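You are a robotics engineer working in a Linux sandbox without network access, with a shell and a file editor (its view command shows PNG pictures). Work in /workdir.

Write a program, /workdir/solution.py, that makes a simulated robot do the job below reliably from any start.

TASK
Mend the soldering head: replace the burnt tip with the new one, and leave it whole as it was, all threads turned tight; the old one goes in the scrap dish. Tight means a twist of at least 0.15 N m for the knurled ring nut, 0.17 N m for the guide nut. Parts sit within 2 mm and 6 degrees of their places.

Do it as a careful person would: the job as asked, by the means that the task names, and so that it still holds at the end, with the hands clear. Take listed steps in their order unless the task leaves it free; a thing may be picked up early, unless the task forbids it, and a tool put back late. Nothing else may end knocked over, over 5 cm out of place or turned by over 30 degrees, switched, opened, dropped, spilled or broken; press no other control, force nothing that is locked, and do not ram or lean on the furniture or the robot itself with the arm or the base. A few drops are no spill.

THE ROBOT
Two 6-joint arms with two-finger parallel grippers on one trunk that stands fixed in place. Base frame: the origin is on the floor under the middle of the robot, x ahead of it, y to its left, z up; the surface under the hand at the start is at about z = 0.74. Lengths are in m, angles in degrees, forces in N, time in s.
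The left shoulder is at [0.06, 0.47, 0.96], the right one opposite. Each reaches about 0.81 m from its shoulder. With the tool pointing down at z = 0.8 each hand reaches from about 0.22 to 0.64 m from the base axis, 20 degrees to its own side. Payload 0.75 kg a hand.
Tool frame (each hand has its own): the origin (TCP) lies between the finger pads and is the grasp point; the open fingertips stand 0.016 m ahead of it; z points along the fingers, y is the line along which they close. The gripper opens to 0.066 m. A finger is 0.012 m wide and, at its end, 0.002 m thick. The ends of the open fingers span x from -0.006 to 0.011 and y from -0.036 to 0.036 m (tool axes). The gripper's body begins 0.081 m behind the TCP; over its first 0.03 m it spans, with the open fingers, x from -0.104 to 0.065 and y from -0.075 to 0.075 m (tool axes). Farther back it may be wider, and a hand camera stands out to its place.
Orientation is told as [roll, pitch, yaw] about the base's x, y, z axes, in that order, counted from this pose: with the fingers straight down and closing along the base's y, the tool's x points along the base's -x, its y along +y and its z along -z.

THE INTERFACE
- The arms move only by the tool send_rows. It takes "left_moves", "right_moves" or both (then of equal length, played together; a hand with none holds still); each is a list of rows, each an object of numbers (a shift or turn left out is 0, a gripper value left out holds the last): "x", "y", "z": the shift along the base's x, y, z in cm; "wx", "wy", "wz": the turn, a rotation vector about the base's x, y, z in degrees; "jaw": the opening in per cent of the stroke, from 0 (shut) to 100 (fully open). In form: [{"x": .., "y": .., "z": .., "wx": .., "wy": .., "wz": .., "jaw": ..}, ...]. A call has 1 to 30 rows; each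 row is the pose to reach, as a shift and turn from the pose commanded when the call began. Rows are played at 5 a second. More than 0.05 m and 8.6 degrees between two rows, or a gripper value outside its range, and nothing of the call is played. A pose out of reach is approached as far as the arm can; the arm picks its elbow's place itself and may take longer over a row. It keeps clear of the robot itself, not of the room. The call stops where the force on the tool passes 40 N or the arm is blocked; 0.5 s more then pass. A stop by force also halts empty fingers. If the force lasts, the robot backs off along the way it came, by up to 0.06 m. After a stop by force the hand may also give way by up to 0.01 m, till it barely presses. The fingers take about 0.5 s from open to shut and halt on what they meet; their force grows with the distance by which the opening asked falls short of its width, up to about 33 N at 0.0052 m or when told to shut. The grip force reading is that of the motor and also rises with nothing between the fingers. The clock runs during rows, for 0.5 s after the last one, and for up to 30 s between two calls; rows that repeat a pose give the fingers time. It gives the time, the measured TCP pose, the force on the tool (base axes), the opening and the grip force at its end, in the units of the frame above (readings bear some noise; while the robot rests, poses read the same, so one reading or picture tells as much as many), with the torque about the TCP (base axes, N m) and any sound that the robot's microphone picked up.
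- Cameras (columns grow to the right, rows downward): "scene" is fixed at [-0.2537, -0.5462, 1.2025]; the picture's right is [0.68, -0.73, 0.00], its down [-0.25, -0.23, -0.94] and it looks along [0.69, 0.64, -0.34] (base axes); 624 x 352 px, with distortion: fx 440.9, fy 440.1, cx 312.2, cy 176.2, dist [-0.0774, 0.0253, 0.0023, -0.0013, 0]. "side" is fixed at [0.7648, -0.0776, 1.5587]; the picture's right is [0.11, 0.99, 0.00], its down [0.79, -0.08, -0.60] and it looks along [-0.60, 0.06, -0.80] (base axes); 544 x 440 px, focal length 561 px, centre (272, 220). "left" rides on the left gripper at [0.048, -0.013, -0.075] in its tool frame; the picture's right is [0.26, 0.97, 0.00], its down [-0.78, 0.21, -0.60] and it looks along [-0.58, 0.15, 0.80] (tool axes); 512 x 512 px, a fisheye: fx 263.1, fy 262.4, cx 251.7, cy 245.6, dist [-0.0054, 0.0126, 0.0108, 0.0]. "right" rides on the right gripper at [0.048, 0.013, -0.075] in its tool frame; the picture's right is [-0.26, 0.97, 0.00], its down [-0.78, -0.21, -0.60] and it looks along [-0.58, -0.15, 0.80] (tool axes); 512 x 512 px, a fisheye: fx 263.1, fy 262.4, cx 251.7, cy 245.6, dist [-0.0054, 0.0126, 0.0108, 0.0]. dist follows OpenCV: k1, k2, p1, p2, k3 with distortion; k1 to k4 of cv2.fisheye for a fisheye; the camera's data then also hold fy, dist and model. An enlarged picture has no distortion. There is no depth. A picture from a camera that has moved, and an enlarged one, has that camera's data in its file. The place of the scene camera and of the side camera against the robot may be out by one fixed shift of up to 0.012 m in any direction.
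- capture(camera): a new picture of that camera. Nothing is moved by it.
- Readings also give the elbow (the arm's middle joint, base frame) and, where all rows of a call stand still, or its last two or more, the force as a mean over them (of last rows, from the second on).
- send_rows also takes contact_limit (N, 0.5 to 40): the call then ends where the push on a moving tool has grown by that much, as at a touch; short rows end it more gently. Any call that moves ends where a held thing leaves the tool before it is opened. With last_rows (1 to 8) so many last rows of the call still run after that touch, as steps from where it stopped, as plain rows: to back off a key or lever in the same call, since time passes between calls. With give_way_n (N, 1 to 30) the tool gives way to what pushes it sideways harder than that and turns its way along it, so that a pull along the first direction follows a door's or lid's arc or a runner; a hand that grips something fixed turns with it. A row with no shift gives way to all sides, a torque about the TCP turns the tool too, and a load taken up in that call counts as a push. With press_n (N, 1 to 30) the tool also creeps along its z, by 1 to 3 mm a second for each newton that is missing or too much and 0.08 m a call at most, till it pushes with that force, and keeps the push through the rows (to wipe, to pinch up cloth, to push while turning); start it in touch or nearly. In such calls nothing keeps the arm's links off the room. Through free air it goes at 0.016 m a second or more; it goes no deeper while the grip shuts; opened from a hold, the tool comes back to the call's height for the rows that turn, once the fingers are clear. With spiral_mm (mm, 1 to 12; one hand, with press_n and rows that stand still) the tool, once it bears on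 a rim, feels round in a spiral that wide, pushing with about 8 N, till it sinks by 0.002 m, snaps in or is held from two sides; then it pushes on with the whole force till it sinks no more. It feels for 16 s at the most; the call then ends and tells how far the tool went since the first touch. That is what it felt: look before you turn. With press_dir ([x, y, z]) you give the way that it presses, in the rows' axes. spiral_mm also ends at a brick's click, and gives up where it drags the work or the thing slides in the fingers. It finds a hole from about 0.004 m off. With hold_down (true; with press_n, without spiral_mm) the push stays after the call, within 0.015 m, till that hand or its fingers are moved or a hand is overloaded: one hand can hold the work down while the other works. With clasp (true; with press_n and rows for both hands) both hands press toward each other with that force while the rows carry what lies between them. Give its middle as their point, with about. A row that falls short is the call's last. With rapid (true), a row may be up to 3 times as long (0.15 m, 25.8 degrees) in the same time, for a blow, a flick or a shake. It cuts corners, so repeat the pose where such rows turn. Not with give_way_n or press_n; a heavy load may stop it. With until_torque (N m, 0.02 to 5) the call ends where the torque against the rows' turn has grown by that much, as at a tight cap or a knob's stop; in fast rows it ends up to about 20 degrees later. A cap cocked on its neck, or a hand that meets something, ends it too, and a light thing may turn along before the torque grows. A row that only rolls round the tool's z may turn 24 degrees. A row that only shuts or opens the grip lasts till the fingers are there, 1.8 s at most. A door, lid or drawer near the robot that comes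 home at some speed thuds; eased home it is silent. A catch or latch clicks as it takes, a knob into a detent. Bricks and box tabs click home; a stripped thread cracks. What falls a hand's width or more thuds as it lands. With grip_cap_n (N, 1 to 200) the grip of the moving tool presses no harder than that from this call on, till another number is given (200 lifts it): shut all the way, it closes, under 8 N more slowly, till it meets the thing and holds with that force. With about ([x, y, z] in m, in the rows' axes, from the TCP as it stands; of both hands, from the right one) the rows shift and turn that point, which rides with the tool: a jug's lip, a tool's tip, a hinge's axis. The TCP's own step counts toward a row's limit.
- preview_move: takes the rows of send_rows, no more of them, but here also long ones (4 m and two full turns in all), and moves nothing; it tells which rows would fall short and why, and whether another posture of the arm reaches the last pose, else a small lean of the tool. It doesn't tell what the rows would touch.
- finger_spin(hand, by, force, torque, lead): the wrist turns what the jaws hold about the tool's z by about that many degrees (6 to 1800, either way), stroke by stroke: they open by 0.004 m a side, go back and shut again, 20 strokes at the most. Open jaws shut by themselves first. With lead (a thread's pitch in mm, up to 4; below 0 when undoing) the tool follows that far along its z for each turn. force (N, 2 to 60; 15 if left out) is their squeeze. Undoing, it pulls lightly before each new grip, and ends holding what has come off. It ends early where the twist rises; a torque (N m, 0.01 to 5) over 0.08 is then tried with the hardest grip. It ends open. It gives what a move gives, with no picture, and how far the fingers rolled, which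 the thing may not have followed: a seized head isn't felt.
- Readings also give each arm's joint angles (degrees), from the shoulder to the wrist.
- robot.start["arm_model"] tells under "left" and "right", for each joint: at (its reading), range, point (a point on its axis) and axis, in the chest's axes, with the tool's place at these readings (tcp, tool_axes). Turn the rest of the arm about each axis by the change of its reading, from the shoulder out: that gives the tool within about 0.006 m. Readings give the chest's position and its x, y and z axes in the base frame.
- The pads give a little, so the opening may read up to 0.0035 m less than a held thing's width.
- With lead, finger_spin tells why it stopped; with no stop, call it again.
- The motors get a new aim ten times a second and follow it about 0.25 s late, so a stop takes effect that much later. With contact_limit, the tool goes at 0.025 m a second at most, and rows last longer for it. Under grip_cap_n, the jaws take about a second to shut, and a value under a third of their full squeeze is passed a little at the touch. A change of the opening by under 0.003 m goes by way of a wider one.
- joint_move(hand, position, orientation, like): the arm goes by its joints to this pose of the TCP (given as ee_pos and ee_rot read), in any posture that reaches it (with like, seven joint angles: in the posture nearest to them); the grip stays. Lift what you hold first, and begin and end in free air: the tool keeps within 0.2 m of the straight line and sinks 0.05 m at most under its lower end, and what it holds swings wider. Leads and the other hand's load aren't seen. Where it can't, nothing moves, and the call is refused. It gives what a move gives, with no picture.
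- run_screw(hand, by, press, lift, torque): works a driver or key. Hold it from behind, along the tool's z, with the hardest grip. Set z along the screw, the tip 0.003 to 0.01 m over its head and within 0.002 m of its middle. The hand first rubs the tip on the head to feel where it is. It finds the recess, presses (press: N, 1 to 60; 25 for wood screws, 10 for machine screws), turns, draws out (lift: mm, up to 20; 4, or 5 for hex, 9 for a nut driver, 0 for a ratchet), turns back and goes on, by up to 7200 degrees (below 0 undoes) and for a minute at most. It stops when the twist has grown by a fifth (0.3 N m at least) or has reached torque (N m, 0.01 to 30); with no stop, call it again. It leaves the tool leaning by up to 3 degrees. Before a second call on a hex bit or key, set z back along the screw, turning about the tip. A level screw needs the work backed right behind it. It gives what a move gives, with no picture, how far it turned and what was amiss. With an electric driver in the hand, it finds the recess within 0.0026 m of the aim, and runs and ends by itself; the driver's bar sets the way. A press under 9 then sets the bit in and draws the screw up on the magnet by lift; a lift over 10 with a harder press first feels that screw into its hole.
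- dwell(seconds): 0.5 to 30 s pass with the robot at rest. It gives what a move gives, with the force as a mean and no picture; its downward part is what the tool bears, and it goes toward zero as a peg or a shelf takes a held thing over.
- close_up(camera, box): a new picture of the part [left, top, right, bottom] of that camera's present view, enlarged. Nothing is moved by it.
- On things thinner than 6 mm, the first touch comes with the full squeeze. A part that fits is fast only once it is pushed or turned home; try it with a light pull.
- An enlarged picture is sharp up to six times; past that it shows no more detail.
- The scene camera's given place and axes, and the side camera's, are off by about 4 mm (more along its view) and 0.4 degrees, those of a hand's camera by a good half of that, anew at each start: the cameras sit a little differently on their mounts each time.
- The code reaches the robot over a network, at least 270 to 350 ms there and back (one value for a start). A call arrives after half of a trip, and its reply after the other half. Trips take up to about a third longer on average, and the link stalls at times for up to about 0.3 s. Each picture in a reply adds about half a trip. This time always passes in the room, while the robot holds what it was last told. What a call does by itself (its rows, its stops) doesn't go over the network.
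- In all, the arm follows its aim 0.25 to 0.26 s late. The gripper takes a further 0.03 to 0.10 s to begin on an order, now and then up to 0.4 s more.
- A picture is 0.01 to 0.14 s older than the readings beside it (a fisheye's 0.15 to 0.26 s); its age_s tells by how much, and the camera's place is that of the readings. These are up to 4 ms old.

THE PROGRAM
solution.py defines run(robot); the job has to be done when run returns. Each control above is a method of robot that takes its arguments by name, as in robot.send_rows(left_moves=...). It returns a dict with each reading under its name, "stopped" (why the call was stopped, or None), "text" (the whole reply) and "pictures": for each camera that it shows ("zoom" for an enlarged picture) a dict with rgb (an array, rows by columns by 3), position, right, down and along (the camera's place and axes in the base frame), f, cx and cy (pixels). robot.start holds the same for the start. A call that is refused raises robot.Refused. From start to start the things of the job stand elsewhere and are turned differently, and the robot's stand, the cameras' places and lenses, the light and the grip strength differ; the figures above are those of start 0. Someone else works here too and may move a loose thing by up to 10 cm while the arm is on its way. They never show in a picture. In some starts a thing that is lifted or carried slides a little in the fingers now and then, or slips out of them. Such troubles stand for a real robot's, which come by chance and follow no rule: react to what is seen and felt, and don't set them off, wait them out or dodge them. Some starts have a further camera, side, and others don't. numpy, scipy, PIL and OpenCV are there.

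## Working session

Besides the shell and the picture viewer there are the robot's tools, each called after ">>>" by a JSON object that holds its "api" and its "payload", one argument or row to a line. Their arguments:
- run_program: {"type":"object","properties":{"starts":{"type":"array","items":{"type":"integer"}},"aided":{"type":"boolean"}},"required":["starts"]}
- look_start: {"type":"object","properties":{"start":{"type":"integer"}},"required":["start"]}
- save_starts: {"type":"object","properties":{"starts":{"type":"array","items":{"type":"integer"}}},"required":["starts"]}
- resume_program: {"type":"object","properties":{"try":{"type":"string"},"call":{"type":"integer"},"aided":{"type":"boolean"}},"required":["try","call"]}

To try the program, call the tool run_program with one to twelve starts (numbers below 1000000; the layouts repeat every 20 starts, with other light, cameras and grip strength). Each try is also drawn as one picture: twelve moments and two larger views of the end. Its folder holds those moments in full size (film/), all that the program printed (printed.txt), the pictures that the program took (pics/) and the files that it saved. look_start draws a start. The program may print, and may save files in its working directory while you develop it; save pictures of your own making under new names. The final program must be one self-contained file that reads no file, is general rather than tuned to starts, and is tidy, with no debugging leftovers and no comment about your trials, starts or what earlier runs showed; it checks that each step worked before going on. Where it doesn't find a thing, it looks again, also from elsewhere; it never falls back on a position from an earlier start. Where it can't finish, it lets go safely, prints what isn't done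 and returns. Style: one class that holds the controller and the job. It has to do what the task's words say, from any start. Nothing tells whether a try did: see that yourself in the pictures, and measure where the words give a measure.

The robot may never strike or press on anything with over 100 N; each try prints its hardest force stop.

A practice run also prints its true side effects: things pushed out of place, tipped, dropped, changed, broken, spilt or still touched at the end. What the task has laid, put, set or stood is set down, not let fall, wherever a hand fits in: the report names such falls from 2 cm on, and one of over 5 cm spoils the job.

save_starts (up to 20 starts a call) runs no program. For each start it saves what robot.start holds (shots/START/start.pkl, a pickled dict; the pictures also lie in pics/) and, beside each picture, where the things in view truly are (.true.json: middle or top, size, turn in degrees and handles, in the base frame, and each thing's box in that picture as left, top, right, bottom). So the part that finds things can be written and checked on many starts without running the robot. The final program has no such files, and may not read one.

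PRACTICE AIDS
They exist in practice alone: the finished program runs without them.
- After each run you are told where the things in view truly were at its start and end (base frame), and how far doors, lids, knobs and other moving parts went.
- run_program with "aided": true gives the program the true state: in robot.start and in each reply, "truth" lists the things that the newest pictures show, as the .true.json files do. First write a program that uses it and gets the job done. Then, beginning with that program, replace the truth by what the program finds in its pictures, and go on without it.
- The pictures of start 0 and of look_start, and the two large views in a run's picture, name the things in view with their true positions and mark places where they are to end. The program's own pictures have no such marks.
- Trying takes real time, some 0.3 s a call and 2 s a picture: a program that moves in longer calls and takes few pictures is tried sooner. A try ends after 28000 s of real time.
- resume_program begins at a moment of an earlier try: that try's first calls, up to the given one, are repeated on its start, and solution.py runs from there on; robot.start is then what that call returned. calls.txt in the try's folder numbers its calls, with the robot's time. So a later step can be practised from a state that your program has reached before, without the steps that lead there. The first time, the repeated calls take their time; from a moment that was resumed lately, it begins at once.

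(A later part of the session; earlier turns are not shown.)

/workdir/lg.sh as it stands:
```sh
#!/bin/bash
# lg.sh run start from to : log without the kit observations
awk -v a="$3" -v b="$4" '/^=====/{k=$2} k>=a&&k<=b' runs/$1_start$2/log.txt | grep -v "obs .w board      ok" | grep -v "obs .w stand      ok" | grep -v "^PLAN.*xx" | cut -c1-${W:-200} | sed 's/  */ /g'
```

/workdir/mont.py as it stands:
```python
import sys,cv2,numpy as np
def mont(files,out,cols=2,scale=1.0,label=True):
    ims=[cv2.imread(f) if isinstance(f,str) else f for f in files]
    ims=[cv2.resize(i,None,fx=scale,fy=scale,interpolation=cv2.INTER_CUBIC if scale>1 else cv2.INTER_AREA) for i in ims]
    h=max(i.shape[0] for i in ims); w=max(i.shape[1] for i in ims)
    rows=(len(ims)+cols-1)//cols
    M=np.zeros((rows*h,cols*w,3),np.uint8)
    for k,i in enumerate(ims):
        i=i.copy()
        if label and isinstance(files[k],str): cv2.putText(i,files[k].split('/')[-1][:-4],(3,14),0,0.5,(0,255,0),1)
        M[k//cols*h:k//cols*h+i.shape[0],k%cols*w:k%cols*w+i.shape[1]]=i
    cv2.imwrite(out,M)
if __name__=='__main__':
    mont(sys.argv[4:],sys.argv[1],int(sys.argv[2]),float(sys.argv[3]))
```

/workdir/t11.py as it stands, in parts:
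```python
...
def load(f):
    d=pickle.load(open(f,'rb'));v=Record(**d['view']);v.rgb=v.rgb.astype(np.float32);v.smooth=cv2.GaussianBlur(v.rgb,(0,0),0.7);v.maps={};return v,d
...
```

```bash
cd /workdir && ./lg.sh 030 8 3 10 | grep -E "=====|wire guide|TROUBLE|STOP|SOUND"; ./lg.sh 030 8 7 7 | head -50 | grep -v "sweep"; python - <<'E'
import pickle,glob
last=None
for f in sorted(glob.glob(f'runs/030_start8/v0*.pkl')):
    t=pickle.load(open(f,'rb'))['truth']['wire guide'];k=(t['centre'],t['yaw'],t['tilt'])
    if k!=last:print(f,t['n'],k)
    last=k
E
```

```text
===== 3 take off the wire guide
PLAN wire guide ('left', 'lean 0') 0.0s
 74 obs lz wire guide ok ag 0.64 n 615 sur 2.4 [-0.1 0.14 0.02 0.2 -0.14 0.7 ] 0.1s [ -4.81 -71.54 864.99] z [0. 0.] yaw -1.2 TRUE[74] [ -4. -44. 878.] yaw -91.0 tilt 0
 86 obs lz wire guide ok ag 0.61 n 646 sur 1.2 [ 0.49 0.19 -0.15 0.27 -0.29 0.53] 0.1s [ 0.41 150.02 776.57] z [-0.1 -0.13] yaw 0.3 TRUE[86] [ 0. 178. 790.] yaw -90.0 tilt 0
 92 obs lz wire guide ok ag 0.69 n 570 sur 0.8 [ 0.1 0.08 -0.34 0.26 -0.2 -0.06] 0.1s [ 1.35 149.88 767.93] z [-0.15 -0.19] yaw -0.0 TRUE[92] [ 1. 177. 781.] yaw -90.0 tilt 0
===== 4 unscrew the ring nut
===== 5 take off the sleeve and the ring nut
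===== 6 scrap the burnt tip
===== 7 fit the new tip
!!!!! TROUBLE 193 Trouble('the new tip is stuck') ['<lambda>:1329', 'fit:1204', 'carry:1174', 'take:1113']
!!!!! TROUBLE 204 Trouble('the new tip is stuck') ['<lambda>:1329', 'fit:1204', 'carry:1174', 'take:1113']
===== 8 fit the sleeve and the ring nut
===== 9 tighten the ring nut
 STOP 311 send_rows stopped in row 6 (left hand): the torque grew by the amount asked; the commanded pose is now the measured one
===== 10 fit the wire guide
PLAN wire guide ('left', 'lean 0') 0.0s
 334 obs lz wire guide NO ag 0.27 n 637 sur 5.6 [ 0.41 1.03 -0.01 0.33 -0.39 -1.8 ] 0.1s [ 1.39 149.79 767.94] z [-0.13 -0.2 ] yaw -0.0 TRUE[334] [ 4. 178. 781.] yaw -95.0 tilt 0
!!!!! TROUBLE 334 Trouble('the wire guide is not where it was') ['<lambda>:1332', 'fit:1204', 'carry:1174', 'take:1098', 'reach_round:1084']
PLAN wire guide ('left', 'lean 0') 0.0s
 339 obs lz wire guide NO ag 0.17 n 616 sur 3.7 [ 0.81 -0.88 -0.5 0.46 -0.13 0. ] 0.1s [ 1.39 149.79 767.94] z [-0.13 -0.2 ] yaw -0.0 TRUE[339] [ 9. 175. 781.] yaw -101.0 tilt 0
!!!!! TROUBLE 339 Trouble('the wire guide is not where it was') ['<lambda>:1332', 'fit:1204', 'carry:1174', 'take:1098', 'reach_round:1084']
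PLAN wire guide ('left', 'lean 0') 0.0s
 344 obs lz wire guide NO ag 0.14 n 649 sur 1.5 [ 0.18 0.49 0.67 -0.29 -0.07 0.21] 0.1s [ 1.39 149.79 767.94] z [-0.13 -0.2 ] yaw -0.0 TRUE[344] [ 10. 175. 781.] yaw -102.0 tilt 0
!!!!! TROUBLE 344 Trouble('the wire guide is not where it was') ['<lambda>:1332', 'fit:1204', 'carry:1174', 'take:1098', 'reach_round:1084']
===== 7 fit the new tip
PLAN new tip ('left', 'lean 10') 0.0s
 182 obs lw stand NO ag 0.75 n 13 sur 1.4 [-0.39 1.66 0.62 0.22 0.05 0.02] 0.0s
 184 obs lw stand NO ag 0.60 n 16 sur 1.3 [-0.17 -0.7 -0.48 -0.09 0. 0. ] 0.0s
 185 obs lz new tip ok ag 0.71 n 64 sur 0.3 [-0.09 0.15 0.05 -0.06 0.03 0. ] 0.1s [ 50.09 -179.88 778. ] z [0.05 0.01] yaw -60.0 TRUE[185] [ 50. -180. 778.] yaw -90.0 tilt 0
 187 settle 1.2 calls 2 [ 1.25 -0.99 1.18 -0.27 -0.22 -0.13] -> [-0.61 -0.4 0.65 -0.18 0.18 -0.05]
 189 settle 0.6 calls 1 [ 0.58 -0.57 3.07 -0.32 0.05 -0.08] -> [ 0.09 0.21 -0.62 -0.28 -0.03 -0.08]
 190 gap l tcp [ 51.67 -182.71 793.21] z [ 5.11 -8.68] hd -59.9 gap 7.7 F [ 2.4 -2.9 2.4] M [0.18 0.07 0.03] q [55. 59. 45. 3. 66. -3.]
 191 glide l tcp [ 51.12 -181.28 795.13] z [ 4.86 -8.26] hd -59.9 gap 7.7 F [ 8.6 -13.4 -1.3] M [-0.02 -0.03 0.01] q [55. 59. 45. 3. 66. -3.]
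 miss [ 0.59 -1.51 10.1 ]
 192 glide l tcp [ 51.38 -181.32 793.02] z [ 5.08 -8.59] hd -59.8 gap 7.7 F [-2.8 4.1 0.6] M [ 0.05 0.01 -0.01] q [55. 59. 46. 3. 65. -3.]
 miss [ 0.3 -1.41 0.2 ]
 193 gap l tcp [ 51.28 -181.42 793.02] z [ 5.08 -8.59] hd -59.8 gap 23.7 F [-1.7 4.2 1.3] M [ 0.13 0.04 -0.05] q [55. 59. 46. 3. 65. -3.]
!!!!! TROUBLE 193 Trouble('the new tip is stuck') ['<lambda>:1329', 'fit:1204', 'carry:1174', 'take:1113']
PLAN new tip ('left', 'lean 10') 0.0s
 195 obs lw stand NO ag 0.74 n 15 sur 1.6 [-0.33 1.21 0.51 0.2 0.04 0.04] 0.0s
 197 obs lw stand NO ag 0.44 n 18 sur 1.7 [-0.05 -0.98 -0.54 -0.14 -0.01 0. ] 0.0s
 198 obs lz new tip ok ag 0.71 n 64 sur 1.3 [ 0.3 -0.56 0.24 -0.17 0.53 0.16] 0.1s [ 49.54 -178.9 777.93] z [ 0.51 -0.42] yaw -59.7 TRUE[198] [ 50. -179. 778.] yaw -90.0 tilt 0
 198 settle 1.2 calls 0 [ 0.53 -0.96 0.43 -0.02 0.24 0.01] -> [ 0.53 -0.96 0.43 -0.02 0.24 0.01]
 200 settle 0.6 calls 1 [ 0.66 -0.44 -2.52 -0.05 -0.07 0.29] -> [-0.15 -0.06 0.07 -0.18 -0.03 0.07]
 201 gap l tcp [ 50.9 -180.44 792.15] z [ 4.52 -8.08] hd -59.8 gap 7.7 F [ 3.8 -5. 2.1] M [ 0.16 0.03 -0.01] q [55. 59. 44. 3. 66. -3.]
 202 glide l tcp [ 50.44 -179.41 795.46] z [ 4.37 -7.83] hd -59.8 gap 7.7 F [ 9.1 -12. -2. ] M [ 0.03 -0.01 0. ] q [55. 59. 44. 3. 67. -3.]
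 miss [ 0.49 -1.07 8.7 ]
 203 glide l tcp [ 50.6 -179.95 792.75] z [ 4.57 -8.17] hd -59.8 gap 7.7 F [ 3.4 -5.9 -0.7] M [0.17 0.05 0. ] q [55. 59. 45. 3. 66. -3.]
 miss [ 0.3 -0.47 -0.6 ]
 204 gap l tcp [ 50.69 -180.26 792.64] z [ 4.62 -8.25] hd -59.8 gap 23.7 F [ 3.4 -5.2 0.4] M [ 0.13 0.01 -0.03] q [55. 59. 45. 3. 66. -3.]
!!!!! TROUBLE 204 Trouble('the new tip is stuck') ['<lambda>:1329', 'fit:1204', 'carry:1174', 'take:1113']
PLAN new tip ('left', 'lean 10') 0.0s
 206 obs lw stand NO ag 0.39 n 15 sur 1.3 [-0.57 0.74 0.34 0.14 0.08 0.04] 0.0s
 208 obs lw stand NO ag 0.45 n 21 sur 1.7 [-0.15 -0.85 -0.51 -0.12 0. 0. ] 0.0s
 209 obs lz new tip ok ag 0.72 n 66 sur 1.1 [ 0.34 -0.27 0.28 -0.03 0.56 0.08] 0.1s [ 49.22 -178.79 778.71] z [ 0.79 -0.82] yaw -59.7 TRUE[209] [ 50. -180. 778.] yaw -90.0 tilt 0
 210 settle 1.2 calls 1 [ 1.21 -0.75 -0.71 0.15 -0.17 -0.03] -> [-0.63 -0.27 0.36 0.28 0.22 -0.02]
 216 settle 0.6 calls 5 [-0.5 -0.18 -3.73 0.07 0.17 0. ] -> [ 0.25 -0.47 0.98 0.04 0.03 0.04]
 217 gap l tcp [ 49.59 -178.95 792.9 ] z [ 4.11 -7.58] hd -59.7 gap 7.7 F [-4.5 5. 0.5] M [-0.11 -0.13 -0.03] q [55. 59. 44. 3. 67. -3.]
 218 glide l tcp [ 50.03 -178.2 800.61] z [ 4.02 -7.4 ] hd -59.6 gap 7.7 F [-2.5 3.8 -1.8] M [-0.2 -0.09 -0.02] q [55. 59. 44. 3. 69. -3.]
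 miss [-0.43 -0.78 4.3 ]
 219 glide l tcp [ 49.1 -177.25 805.83] z [ 3.71 -6.89] hd -59.7 gap 7.7 F [ 8.6 -11.5 -1.9] M [0.14 0.1 0.01] q [55. 59. 43. 3. 70. -3.]
 miss [ 0.56 -1.82 9.09]
 224 obs lz new tip ok ag 0.74 n 109 sur 1.3 [ 0.84 0.24 -0.33 -0.08 -2.81 -0.03] 0.1s [ -2.47 -1.67 902.23] z [-2.22 2.21] yaw -45.7 TRUE[224] [ -3. -1. 902.] yaw -77.0 tilt 2
 229 settle 0.45 calls 5 [ -1.92 0.95 -10.88 2.22 2.21 -0.2 ] -> [ 0.39 0.41 -1.43 0.25 0.31 -0.09]
 231 obs lz new tip ok ag 0.74 n 110 sur 0.5 [ 0.12 0.04 -0.35 -0.15 0.39 0.05] 0.0s [ -3.92 -2.47 892.87] z [0.04 0.08] yaw -45.8 TRUE[231] [ -4. -2. 893.] yaw -77.0 tilt 0
runs/030_start8/v0001.pkl 2 ([0.35, 0.098, 0.878], -90.0, 0)
runs/030_start8/v0010.pkl 18 ([0.349, 0.097, 0.878], -91.0, 0)
runs/030_start8/v0019.pkl 23 ([0.348, 0.097, 0.878], -91.0, 0)
runs/030_start8/v0024.pkl 27 ([0.348, 0.097, 0.878], -90.0, 0)
runs/030_start8/v0028.pkl 31 ([0.348, 0.096, 0.878], -90.0, 0)
runs/030_start8/v0032.pkl 37 ([0.346, 0.096, 0.878], -91.0, 0)
runs/030_start8/v0074.pkl 83 ([0.352, 0.317, 0.965], -90.0, 0)
runs/030_start8/v0083.pkl 85 ([0.35, 0.318, 0.79], -90.0, 0)
runs/030_start8/v0086.pkl 91 ([0.351, 0.317, 0.781], -90.0, 0)
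runs/030_start8/v0331.pkl 333 ([0.354, 0.318, 0.781], -95.0, 0)
runs/030_start8/v0334.pkl 336 ([0.359, 0.315, 0.781], -101.0, 0)
runs/030_start8/v0339.pkl 341 ([0.36, 0.315, 0.781], -102.0, 0)
```

```bash
cd /workdir && grep -h "scrap dish" runs/030_start*/log.txt | cut -c1-190; ./lg.sh 030 11 6 6 | tail -32 | head -14; ./lg.sh 030 3 6 6 | tail -8; ls runs/030_start11/d0{17,18,19}*; ls runs/030_start3/d01[78]*
```

```text
   2 obs lw scrap dish ok  ag 0.63 n 63 sur 1.1 [-1.98  1.1  -1.09 -2.78 -0.23  0.34] 0.0s [  23.55 -272.18  747.22] z [-2.29  1.51] yaw 52.2 TRUE[2] [  25. -274.  758.] yaw 52.0 tilt 0
   2 obs rw scrap dish ok  ag 0.55 n 100 sur 1.7 [-6.59  3.31  2.01 -1.83 -0.96  0.2 ] 0.0s [  30.62 -256.95  749.03] z [-1.63  1.2 ] yaw 25.9 TRUE[2] [  35. -258.  758.] yaw 25.0 tilt 0
   2 obs rw scrap dish ok  ag 0.76 n 86 sur 2.3 [-3.15  4.22 -4.4  -4.54 -1.29  0.4 ] 0.0s [ -46.85 -185.88  744.65] z [-4.42 -1.26] yaw 90.4 TRUE[2] [ -45. -185.  758.] yaw -90.0 tilt 0
 192 obs rw scrap dish ok  ag 0.71 n 51 sur 1.1 [-0.24 -0.52 -2.57 -0.56  0.12 -0.07] 0.0s [ -45.56 -186.55  742.64] z [-4.65 -1.31] yaw 90.5 TRUE[192] [ -45. -185.  758.] yaw -90.0 tilt 0
 201 obs rw scrap dish ok  ag 0.71 n 47 sur 0.4 [ 0.03  0.01 -0.59 -0.1  -0.16  0.04] 0.0s [ -45.46 -186.5   742.4 ] z [-4.74 -1.46] yaw 90.5 TRUE[201] [ -45. -185.  758.] yaw -90.0 tilt 0
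   2 obs rw scrap dish ok  ag 0.72 n 80 sur 1.8 [-3.04  4.98 -3.33 -2.66 -1.15  0.7 ] 0.0s [ -22.4  -215.5   745.66] z [-2.66 -0.97] yaw 87.1 TRUE[2] [ -20. -213.  758.] yaw 86.0 tilt 0
   2 obs rw scrap dish ok  ag 0.52 n 120 sur 2.3 [ 3.69  7.67  3.61 -2.29 -3.28  0.76] 0.0s [  53.22 -279.98  750.34] z [ 0.1  -3.98] yaw 126.4 TRUE[2] [  59. -281.  758.] yaw 127.0 tilt 8
   2 obs rw scrap dish ok  ag 0.62 n 98 sur 1.5 [-0.35  3.53 -2.4  -3.24  0.86 -0.12] 0.0s [  54.69 -271.73  746.07] z [-3.25  0.62] yaw 94.3 TRUE[2] [  56. -272.  758.] yaw 94.0 tilt 0
 203 obs rw scrap dish ok  ag 0.75 n 45 sur 1.7 [-1.13 -1.77 -2.3  -0.51  0.59 -0.03] 0.0s [  56.72 -272.67  743.34] z [-3.73  1.12] yaw 94.2 TRUE[203] [  56. -272.  758.] yaw 94.0 tilt 0
   2 obs rw scrap dish ok  ag 0.72 n 77 sur 2.0 [-2.92  3.13 -5.69 -2.44  0.31 -0.02] 0.0s [ -45.3  -186.99  743.98] z [-2.35  0.35] yaw 90.0 TRUE[2] [ -45. -185.  758.] yaw -90.0 tilt 0
   2 obs rw scrap dish ok  ag 0.59 n 104 sur 1.9 [-0.4   6.34  1.44 -2.06  2.95 -2.72] 0.0s [  47.22 -278.07  748.83] z [-1.95  2.94] yaw 87.2 TRUE[2] [  50. -278.  758.] yaw 88.0 tilt 0
 168 obs rw scrap dish ok  ag 0.62 n 48 sur 1.0 [-0.2  -0.7  -0.25 -0.06 -0.11  0.26] 0.0s [  47.65 -278.18  747.35] z [-2.02  2.5 ] yaw 87.5 TRUE[168] [  50. -278.  758.] yaw 88.0 tilt 0
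 183 obs rz burnt tip ok ag 0.81 n 126 sur 0.9 [ 0.19 -0.17 0.37 -0.13 0.16 0.02] 0.1s [ -5.01 -3.42 862.03] z [0.11 0.11] yaw 57.4 TRUE[183] [ -5. -3. 862.] yaw -89.0 tilt 0
 183 settle 1.2 calls 0 [ 0.49 -0.61 -0.06 -0.12 -0.08 0.01] -> [ 0.49 -0.61 -0.06 -0.12 -0.08 0.01]
 187 settle 0.6 calls 3 [-1.32 0.04 -5.3 -0.48 0.31 0.28] -> [-0.57 0.17 -1.24 -0.21 0.14 -0.02]
 188 gap r tcp [ -5.86 -5.3 877.7 ] z [17.59 27.85] hd 57.9 gap 7.7 F [ 0. 0.1 -0.8] M [ 0.02 -0.08 -0.01] q [54. 50. 52. 5. 43. -6.]
 189 glide r tcp [ -6.16 -6.03 883.89] z [17.48 27.62] hd 57.8 gap 7.5 F [ 0.9 0.9 -3.3] M [ 0.19 -0.2 -0.01] q [54. 50. 52. 5. 45. -6.]
 miss [0.32 0.77 5.84]
 190 glide r tcp [ -6.87 -6.9 903.39] z [17.37 27.12] hd 57.7 gap 7.5 F [-1.4 -3.2 -2.5] M [ 0.16 -0.04 0. ] q [54. 49. 50. 4. 48. -6.]
 miss [1.06 1.72 7.8 ]
 191 sweep r tcp [ -36.42 -200.06 966.41] z [-12.97 18.17] hd -42.2 gap 7.5 F [4.9 3.4 1.5] M [-0.02 0.11 0.05] q [36. 30. 67. 25. 84. 75.]
 192 obs rw scrap dish ok ag 0.71 n 51 sur 1.1 [-0.24 -0.52 -2.57 -0.56 0.12 -0.07] 0.0s [ -45.56 -186.55 742.64] z [-4.65 -1.31] yaw 90.5 TRUE[192] [ -45. -185. 758.] yaw -90.0 tilt 0
 193 sweep r tcp [ -35.96 -198.78 802.44] z [-12.54 18.07] hd -41.9 gap 7.5 F [ 0.2 -0.5 -0.7] M [ 0.01 -0.06 -0.04] q [36. 42. 80. 28. 62. 64.]
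 195 obs rz burnt tip ok ag 0.80 n 153 sur 1.5 [ 0.7 -0.3 -0.95 -0.04 -2.41 0.08] 0.1s [ -44.12 -187.73 791.81] z [ 32.11 -34.38] yaw -37.7 TRUE[195] [ -45. -188. 791.] yaw -174.0 tilt 54
 196 settle 3.0 calls 1 [-0.95 -1.58 -5.8 1.66 1.9 -0.37] -> [-1.29 0.29 -0.94 0.14 0.22 -0.23]
 197 glide r tcp [ -32. -199.46 781.49] z [-14. 20.31] hd -42.2 gap 7.5 F [3.2 1.1 4.2] M [0.01 0.26 0.14] q [35. 45. 80. 32. 60. 60.]
 182 obs lw board NO ag 0.31 n 69 sur 3.3 [71.84 14.46 15.11 2.53 -7.5 -6.55] 0.0s
!!!!! TROUBLE 182 Trouble('the left camera does not see the kit') ['<lambda>:1328', 'scrap:1221', 'carry:1181', 'put:1157', 'look:904']
 183 sweep l tcp [ 46.38 -273.72 968.31] z [ 19.45 -22.9 ] hd -55.5 gap 7.9 F [ 1.9 -2.4 2.3] M [0.06 0.1 0.01] q [58. 30. 69. -5. 48. 7.]
 184 obs lw stand NO ag 0.00 n 0 sur 0.0 [ 0. -0. 0. 0. 0. 0.] 0.0s
 184 obs lw board NO ag 0.31 n 70 sur 2.4 [71.51 13.74 15.03 2.43 -7.4 -6.63] 0.1s
 184 obs lw stand NO ag 0.00 n 0 sur 0.0 [ 0. -0. 0. 0. 0. 0.] 0.0s
 184 obs lw board NO ag 0.32 n 62 sur 2.3 [70.51 22.7 18.47 3.62 -7.45 -5.92] 0.1s
!!!!! TROUBLE 184 Trouble('the left camera does not see the kit') ['<lambda>:1328', 'scrap:1221', 'carry:1181', 'put:1157', 'look:904']
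runs/030_start11/d0170_rz.jpg
runs/030_start11/d0180_rw.jpg
runs/030_start11/d0182_rw.jpg
runs/030_start11/d0183_rz.jpg
runs/030_start11/d0192_rw.jpg
runs/030_start11/d0194_rw.jpg
runs/030_start11/d0195_rz.jpg
runs/030_start3/d0180_lw.jpg
runs/030_start3/d0182_lw.jpg
runs/030_start3/d0184_lw.jpg
```

```bash
cd /workdir && python mont.py v/a.png 3 0.9 runs/030_start11/d0192_rw.jpg runs/030_start11/d0194_rw.jpg runs/030_start11/d0195_rz.jpg runs/030_start3/d0180_lw.jpg runs/030_start4/d0212_rw.jpg runs/030_start4/d0205_rw.jpg
```

```text
(no output)
```

View /workdir/v/a.png

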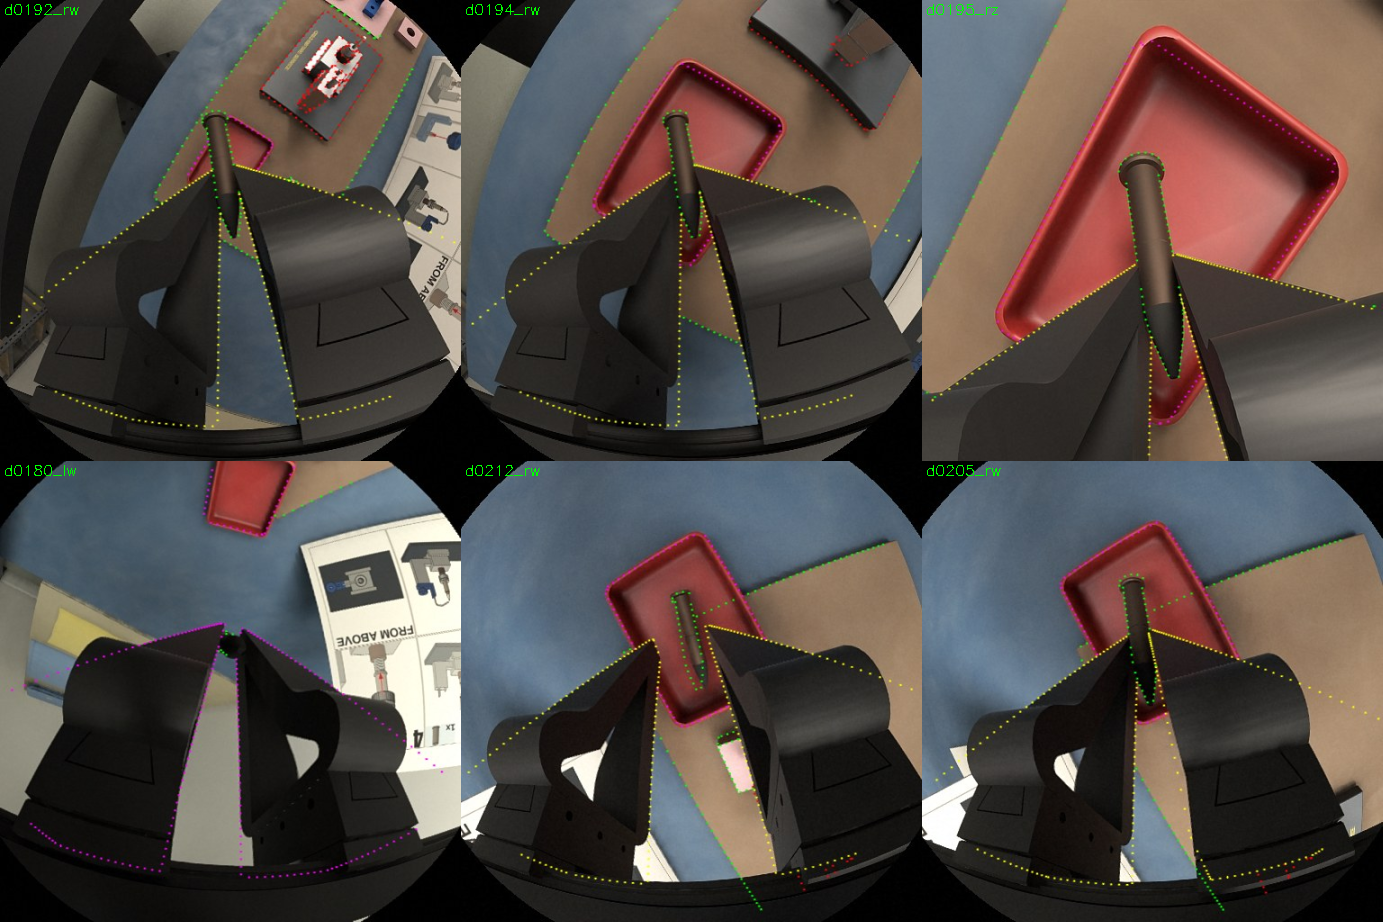

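```bash
cd /workdir && grep -H " NO " runs/030_start*/log.txt | awk '{for(i=1;i<=NF;i++)if($i=="n"&&$(i+1)>40)print}' | cut -c10-150 | grep -v "^start3" | head -30; for s in 11 1; do ./lg.sh 030 $s 1 1 | grep -E "obs lz|obs rz|STOP" | sed 's/ag.*s \[/[/'; done; ./lg.sh 030 8 9 9 | grep -E "twist|STOP|obs" | sed 's/ag.*s \[/[/'; head -12 runs/030_start8/calls.txt; grep -h "^ *[0-9]* settle" runs/030_start*/log.txt | awk '{print $5}' | sort -n | uniq -c | tr '\n' ';'
```

```text
start0/log.txt:   2 obs rw stand      NO  ag 0.39 n 162 sur 1.6 [15.42  5.11 -2.84  0.47 -2.98  0.99] 0.0s
start0/log.txt: 174 obs rz burnt tip  NO  ag 0.15 n 112 sur 0.7 [ 0.24 -0.07 -0.09  0.01 -0.1  -0.01] 0.0s [ -0.78  -0.99 862.  ] z [0. 0.] y
start0/log.txt: 184 obs rz burnt tip  NO  ag 0.16 n 109 sur 0.9 [ 0.24 -0.12 -0.07 -0.05 -0.1  -0.01] 0.0s [ -0.75  -0.97 862.  ] z [0. 0.] y
start0/log.txt: 195 obs rz burnt tip  NO  ag 0.16 n 116 sur 0.7 [ 0.25 -0.08 -0.11  0.   -0.09 -0.  ] 0.0s [ -0.72  -0.95 862.  ] z [0. 0.] y
start8/log.txt:  83 obs lw stand      NO  ag 0.40 n 117 sur 0.6 [ 0.22 -0.52  0.29 -0.07  0.    0.1 ] 0.0s
start8/log.txt: 138 obs lw stand      NO  ag 0.42 n 142 sur 0.7 [-0.71 -0.39  0.15 -0.04  0.08 -0.02] 0.0s
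start8/log.txt: 334 obs lz wire guide NO  ag 0.27 n 637 sur 5.6 [ 0.41  1.03 -0.01  0.33 -0.39 -1.8 ] 0.1s [  1.39 149.79 767.94] z [-0.13 -0
start8/log.txt: 339 obs lz wire guide NO  ag 0.17 n 616 sur 3.7 [ 0.81 -0.88 -0.5   0.46 -0.13  0.  ] 0.1s [  1.39 149.79 767.94] z [-0.13 -0
start8/log.txt: 344 obs lz wire guide NO  ag 0.14 n 649 sur 1.5 [ 0.18  0.49  0.67 -0.29 -0.07  0.21] 0.1s [  1.39 149.79 767.94] z [-0.13 -0
 10 obs lz guide nut ok [ -0.84 -69.92 865.05] z [0. 0.] yaw -0.2 TRUE[10] [ 0. -70. 865.] yaw -90.0 tilt 0
 18 obs lz guide nut ok [ -1.25 -69.74 866.94] z [0. 0.] yaw -0.5 TRUE[18] [ 0. -70. 866.] yaw 15.0 tilt 0
 24 obs lz guide nut ok [ -1.87 -70.04 868.3 ] z [0. 0.] yaw -0.7 TRUE[24] [ -1. -70. 867.] yaw 86.0 tilt 0
 30 obs lz guide nut ok [ -3.63 -70.74 869.75] z [0. 0.] yaw -1.4 TRUE[30] [ -3. -71. 869.] yaw 156.0 tilt 0
 34 obs lz guide nut ok [ -3.78 -71. 870.8 ] z [0. 0.] yaw -1.5 TRUE[34] [ -3. -71. 870.] yaw -130.0 tilt 0
 40 obs lz guide nut ok [ -8.34 -72.58 871.9 ] z [0. 0.] yaw -3.0 TRUE[40] [ -8. -73. 871.] yaw -60.0 tilt 0
 47 obs lz guide nut ok [ -8.85 -72.77 871.45] z [0. 0.] yaw -3.2 TRUE[47] [ -8. -73. 871.] yaw 161.0 tilt 0
 10 obs rz guide nut ok [ 0.24 -69.64 865.02] z [0. 0.] yaw 0.0 TRUE[10] [ 0. -70. 865.] yaw -90.0 tilt 0
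 17 obs rz guide nut ok [ -0.36 -69.66 866.65] z [0. 0.] yaw -0.3 TRUE[17] [ -1. -70. 866.] yaw 3.0 tilt 0
 21 obs rz guide nut ok [ -0.26 -69.65 867.67] z [0. 0.] yaw -0.2 TRUE[21] [ -1. -70. 867.] yaw 52.0 tilt 0
 25 obs rz guide nut ok [ -0.25 -69.59 869.01] z [0. 0.] yaw -0.2 TRUE[25] [ -1. -70. 868.] yaw 106.0 tilt 0
 32 obs rz guide nut ok [ -0.49 -69.83 870.06] z [0. 0.] yaw -0.1 TRUE[32] [ -1. -71. 870.] yaw 158.0 tilt 0
 40 obs rz guide nut ok [ -0.42 -69.81 871.07] z [0. 0.] yaw -0.1 TRUE[40] [ -1. -71. 871.] yaw -152.0 tilt 0
 48 obs rz guide nut ok [ -0.36 -69.83 871.47] z [0. 0.] yaw 0.0 TRUE[48] [ 0. -70. 871.] yaw 53.0 tilt 0
 280 obs lz ring nut ok [ -3.16 -1.76 837.7 ] z [0. 0.] yaw -0.9 TRUE[280] [ -3. -1. 837.] yaw 98.0 tilt 0
 284 twist 0.050 roll -100.4 aim -100.8
 290 obs lz ring nut ok [ -3.19 -1.41 836.29] z [0. 0.] yaw -0.9 TRUE[290] [ -3. -1. 836.] yaw 103.0 tilt 0
 295 obs lz ring nut ok [ -3.32 -1.12 835.11] z [0. 0.] yaw -0.9 TRUE[295] [ -3. -1. 835.] yaw -73.0 tilt 0
 301 obs lz ring nut ok [ -3.22 -1.14 834.18] z [0. 0.] yaw -0.9 TRUE[301] [ -3. -1. 834.] yaw 105.0 tilt 0
 305 twist 0.031 roll -100.1 aim -100.4
 308 twist 0.031 roll -100.0 aim -100.4
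 STOP 311 send_rows stopped in row 6 (left hand): the torque grew by the amount asked; the commanded pose is now the measured one
 315 obs lz ring nut ok [ -3.42 -0.75 833.38] z [0. 0.] yaw -0.8 TRUE[315] [ -3. -1. 833.] yaw 47.0 tilt 0
 319 twist 0.300 roll 77.2 aim 75.3
 320 twist 0.250 roll 73.1 aim 71.3
 321 twist 0.180 roll 68.5 aim 67.3
 322 twist 0.160 roll 63.9 aim 63.3
 323 twist 0.190 roll 60.2 aim 59.3
 324 twist 0.300 roll 57.1 aim 55.3
 325 twist 0.270 roll 53.2 aim 51.3
 326 twist 0.480 roll 50.2 aim 47.3
 327 twist 0.470 roll 46.8 aim 43.3
1 0.2 s close_up
2 2.2 s close_up
3 5.2 s dwell
4 7.1 s joint_move
5 8.1 s joint_move
6 14.5 s send_rows
7 14.8 s capture
8 16.9 s send_rows
9 17.2 s capture
10 17.8 s close_up
11 19.9 s send_rows
12 21.9 s send_rows
     64 0;     98 1;     44 2;     17 3;     12 4;      6 5;      2 6;      1 7;      1 8;
```

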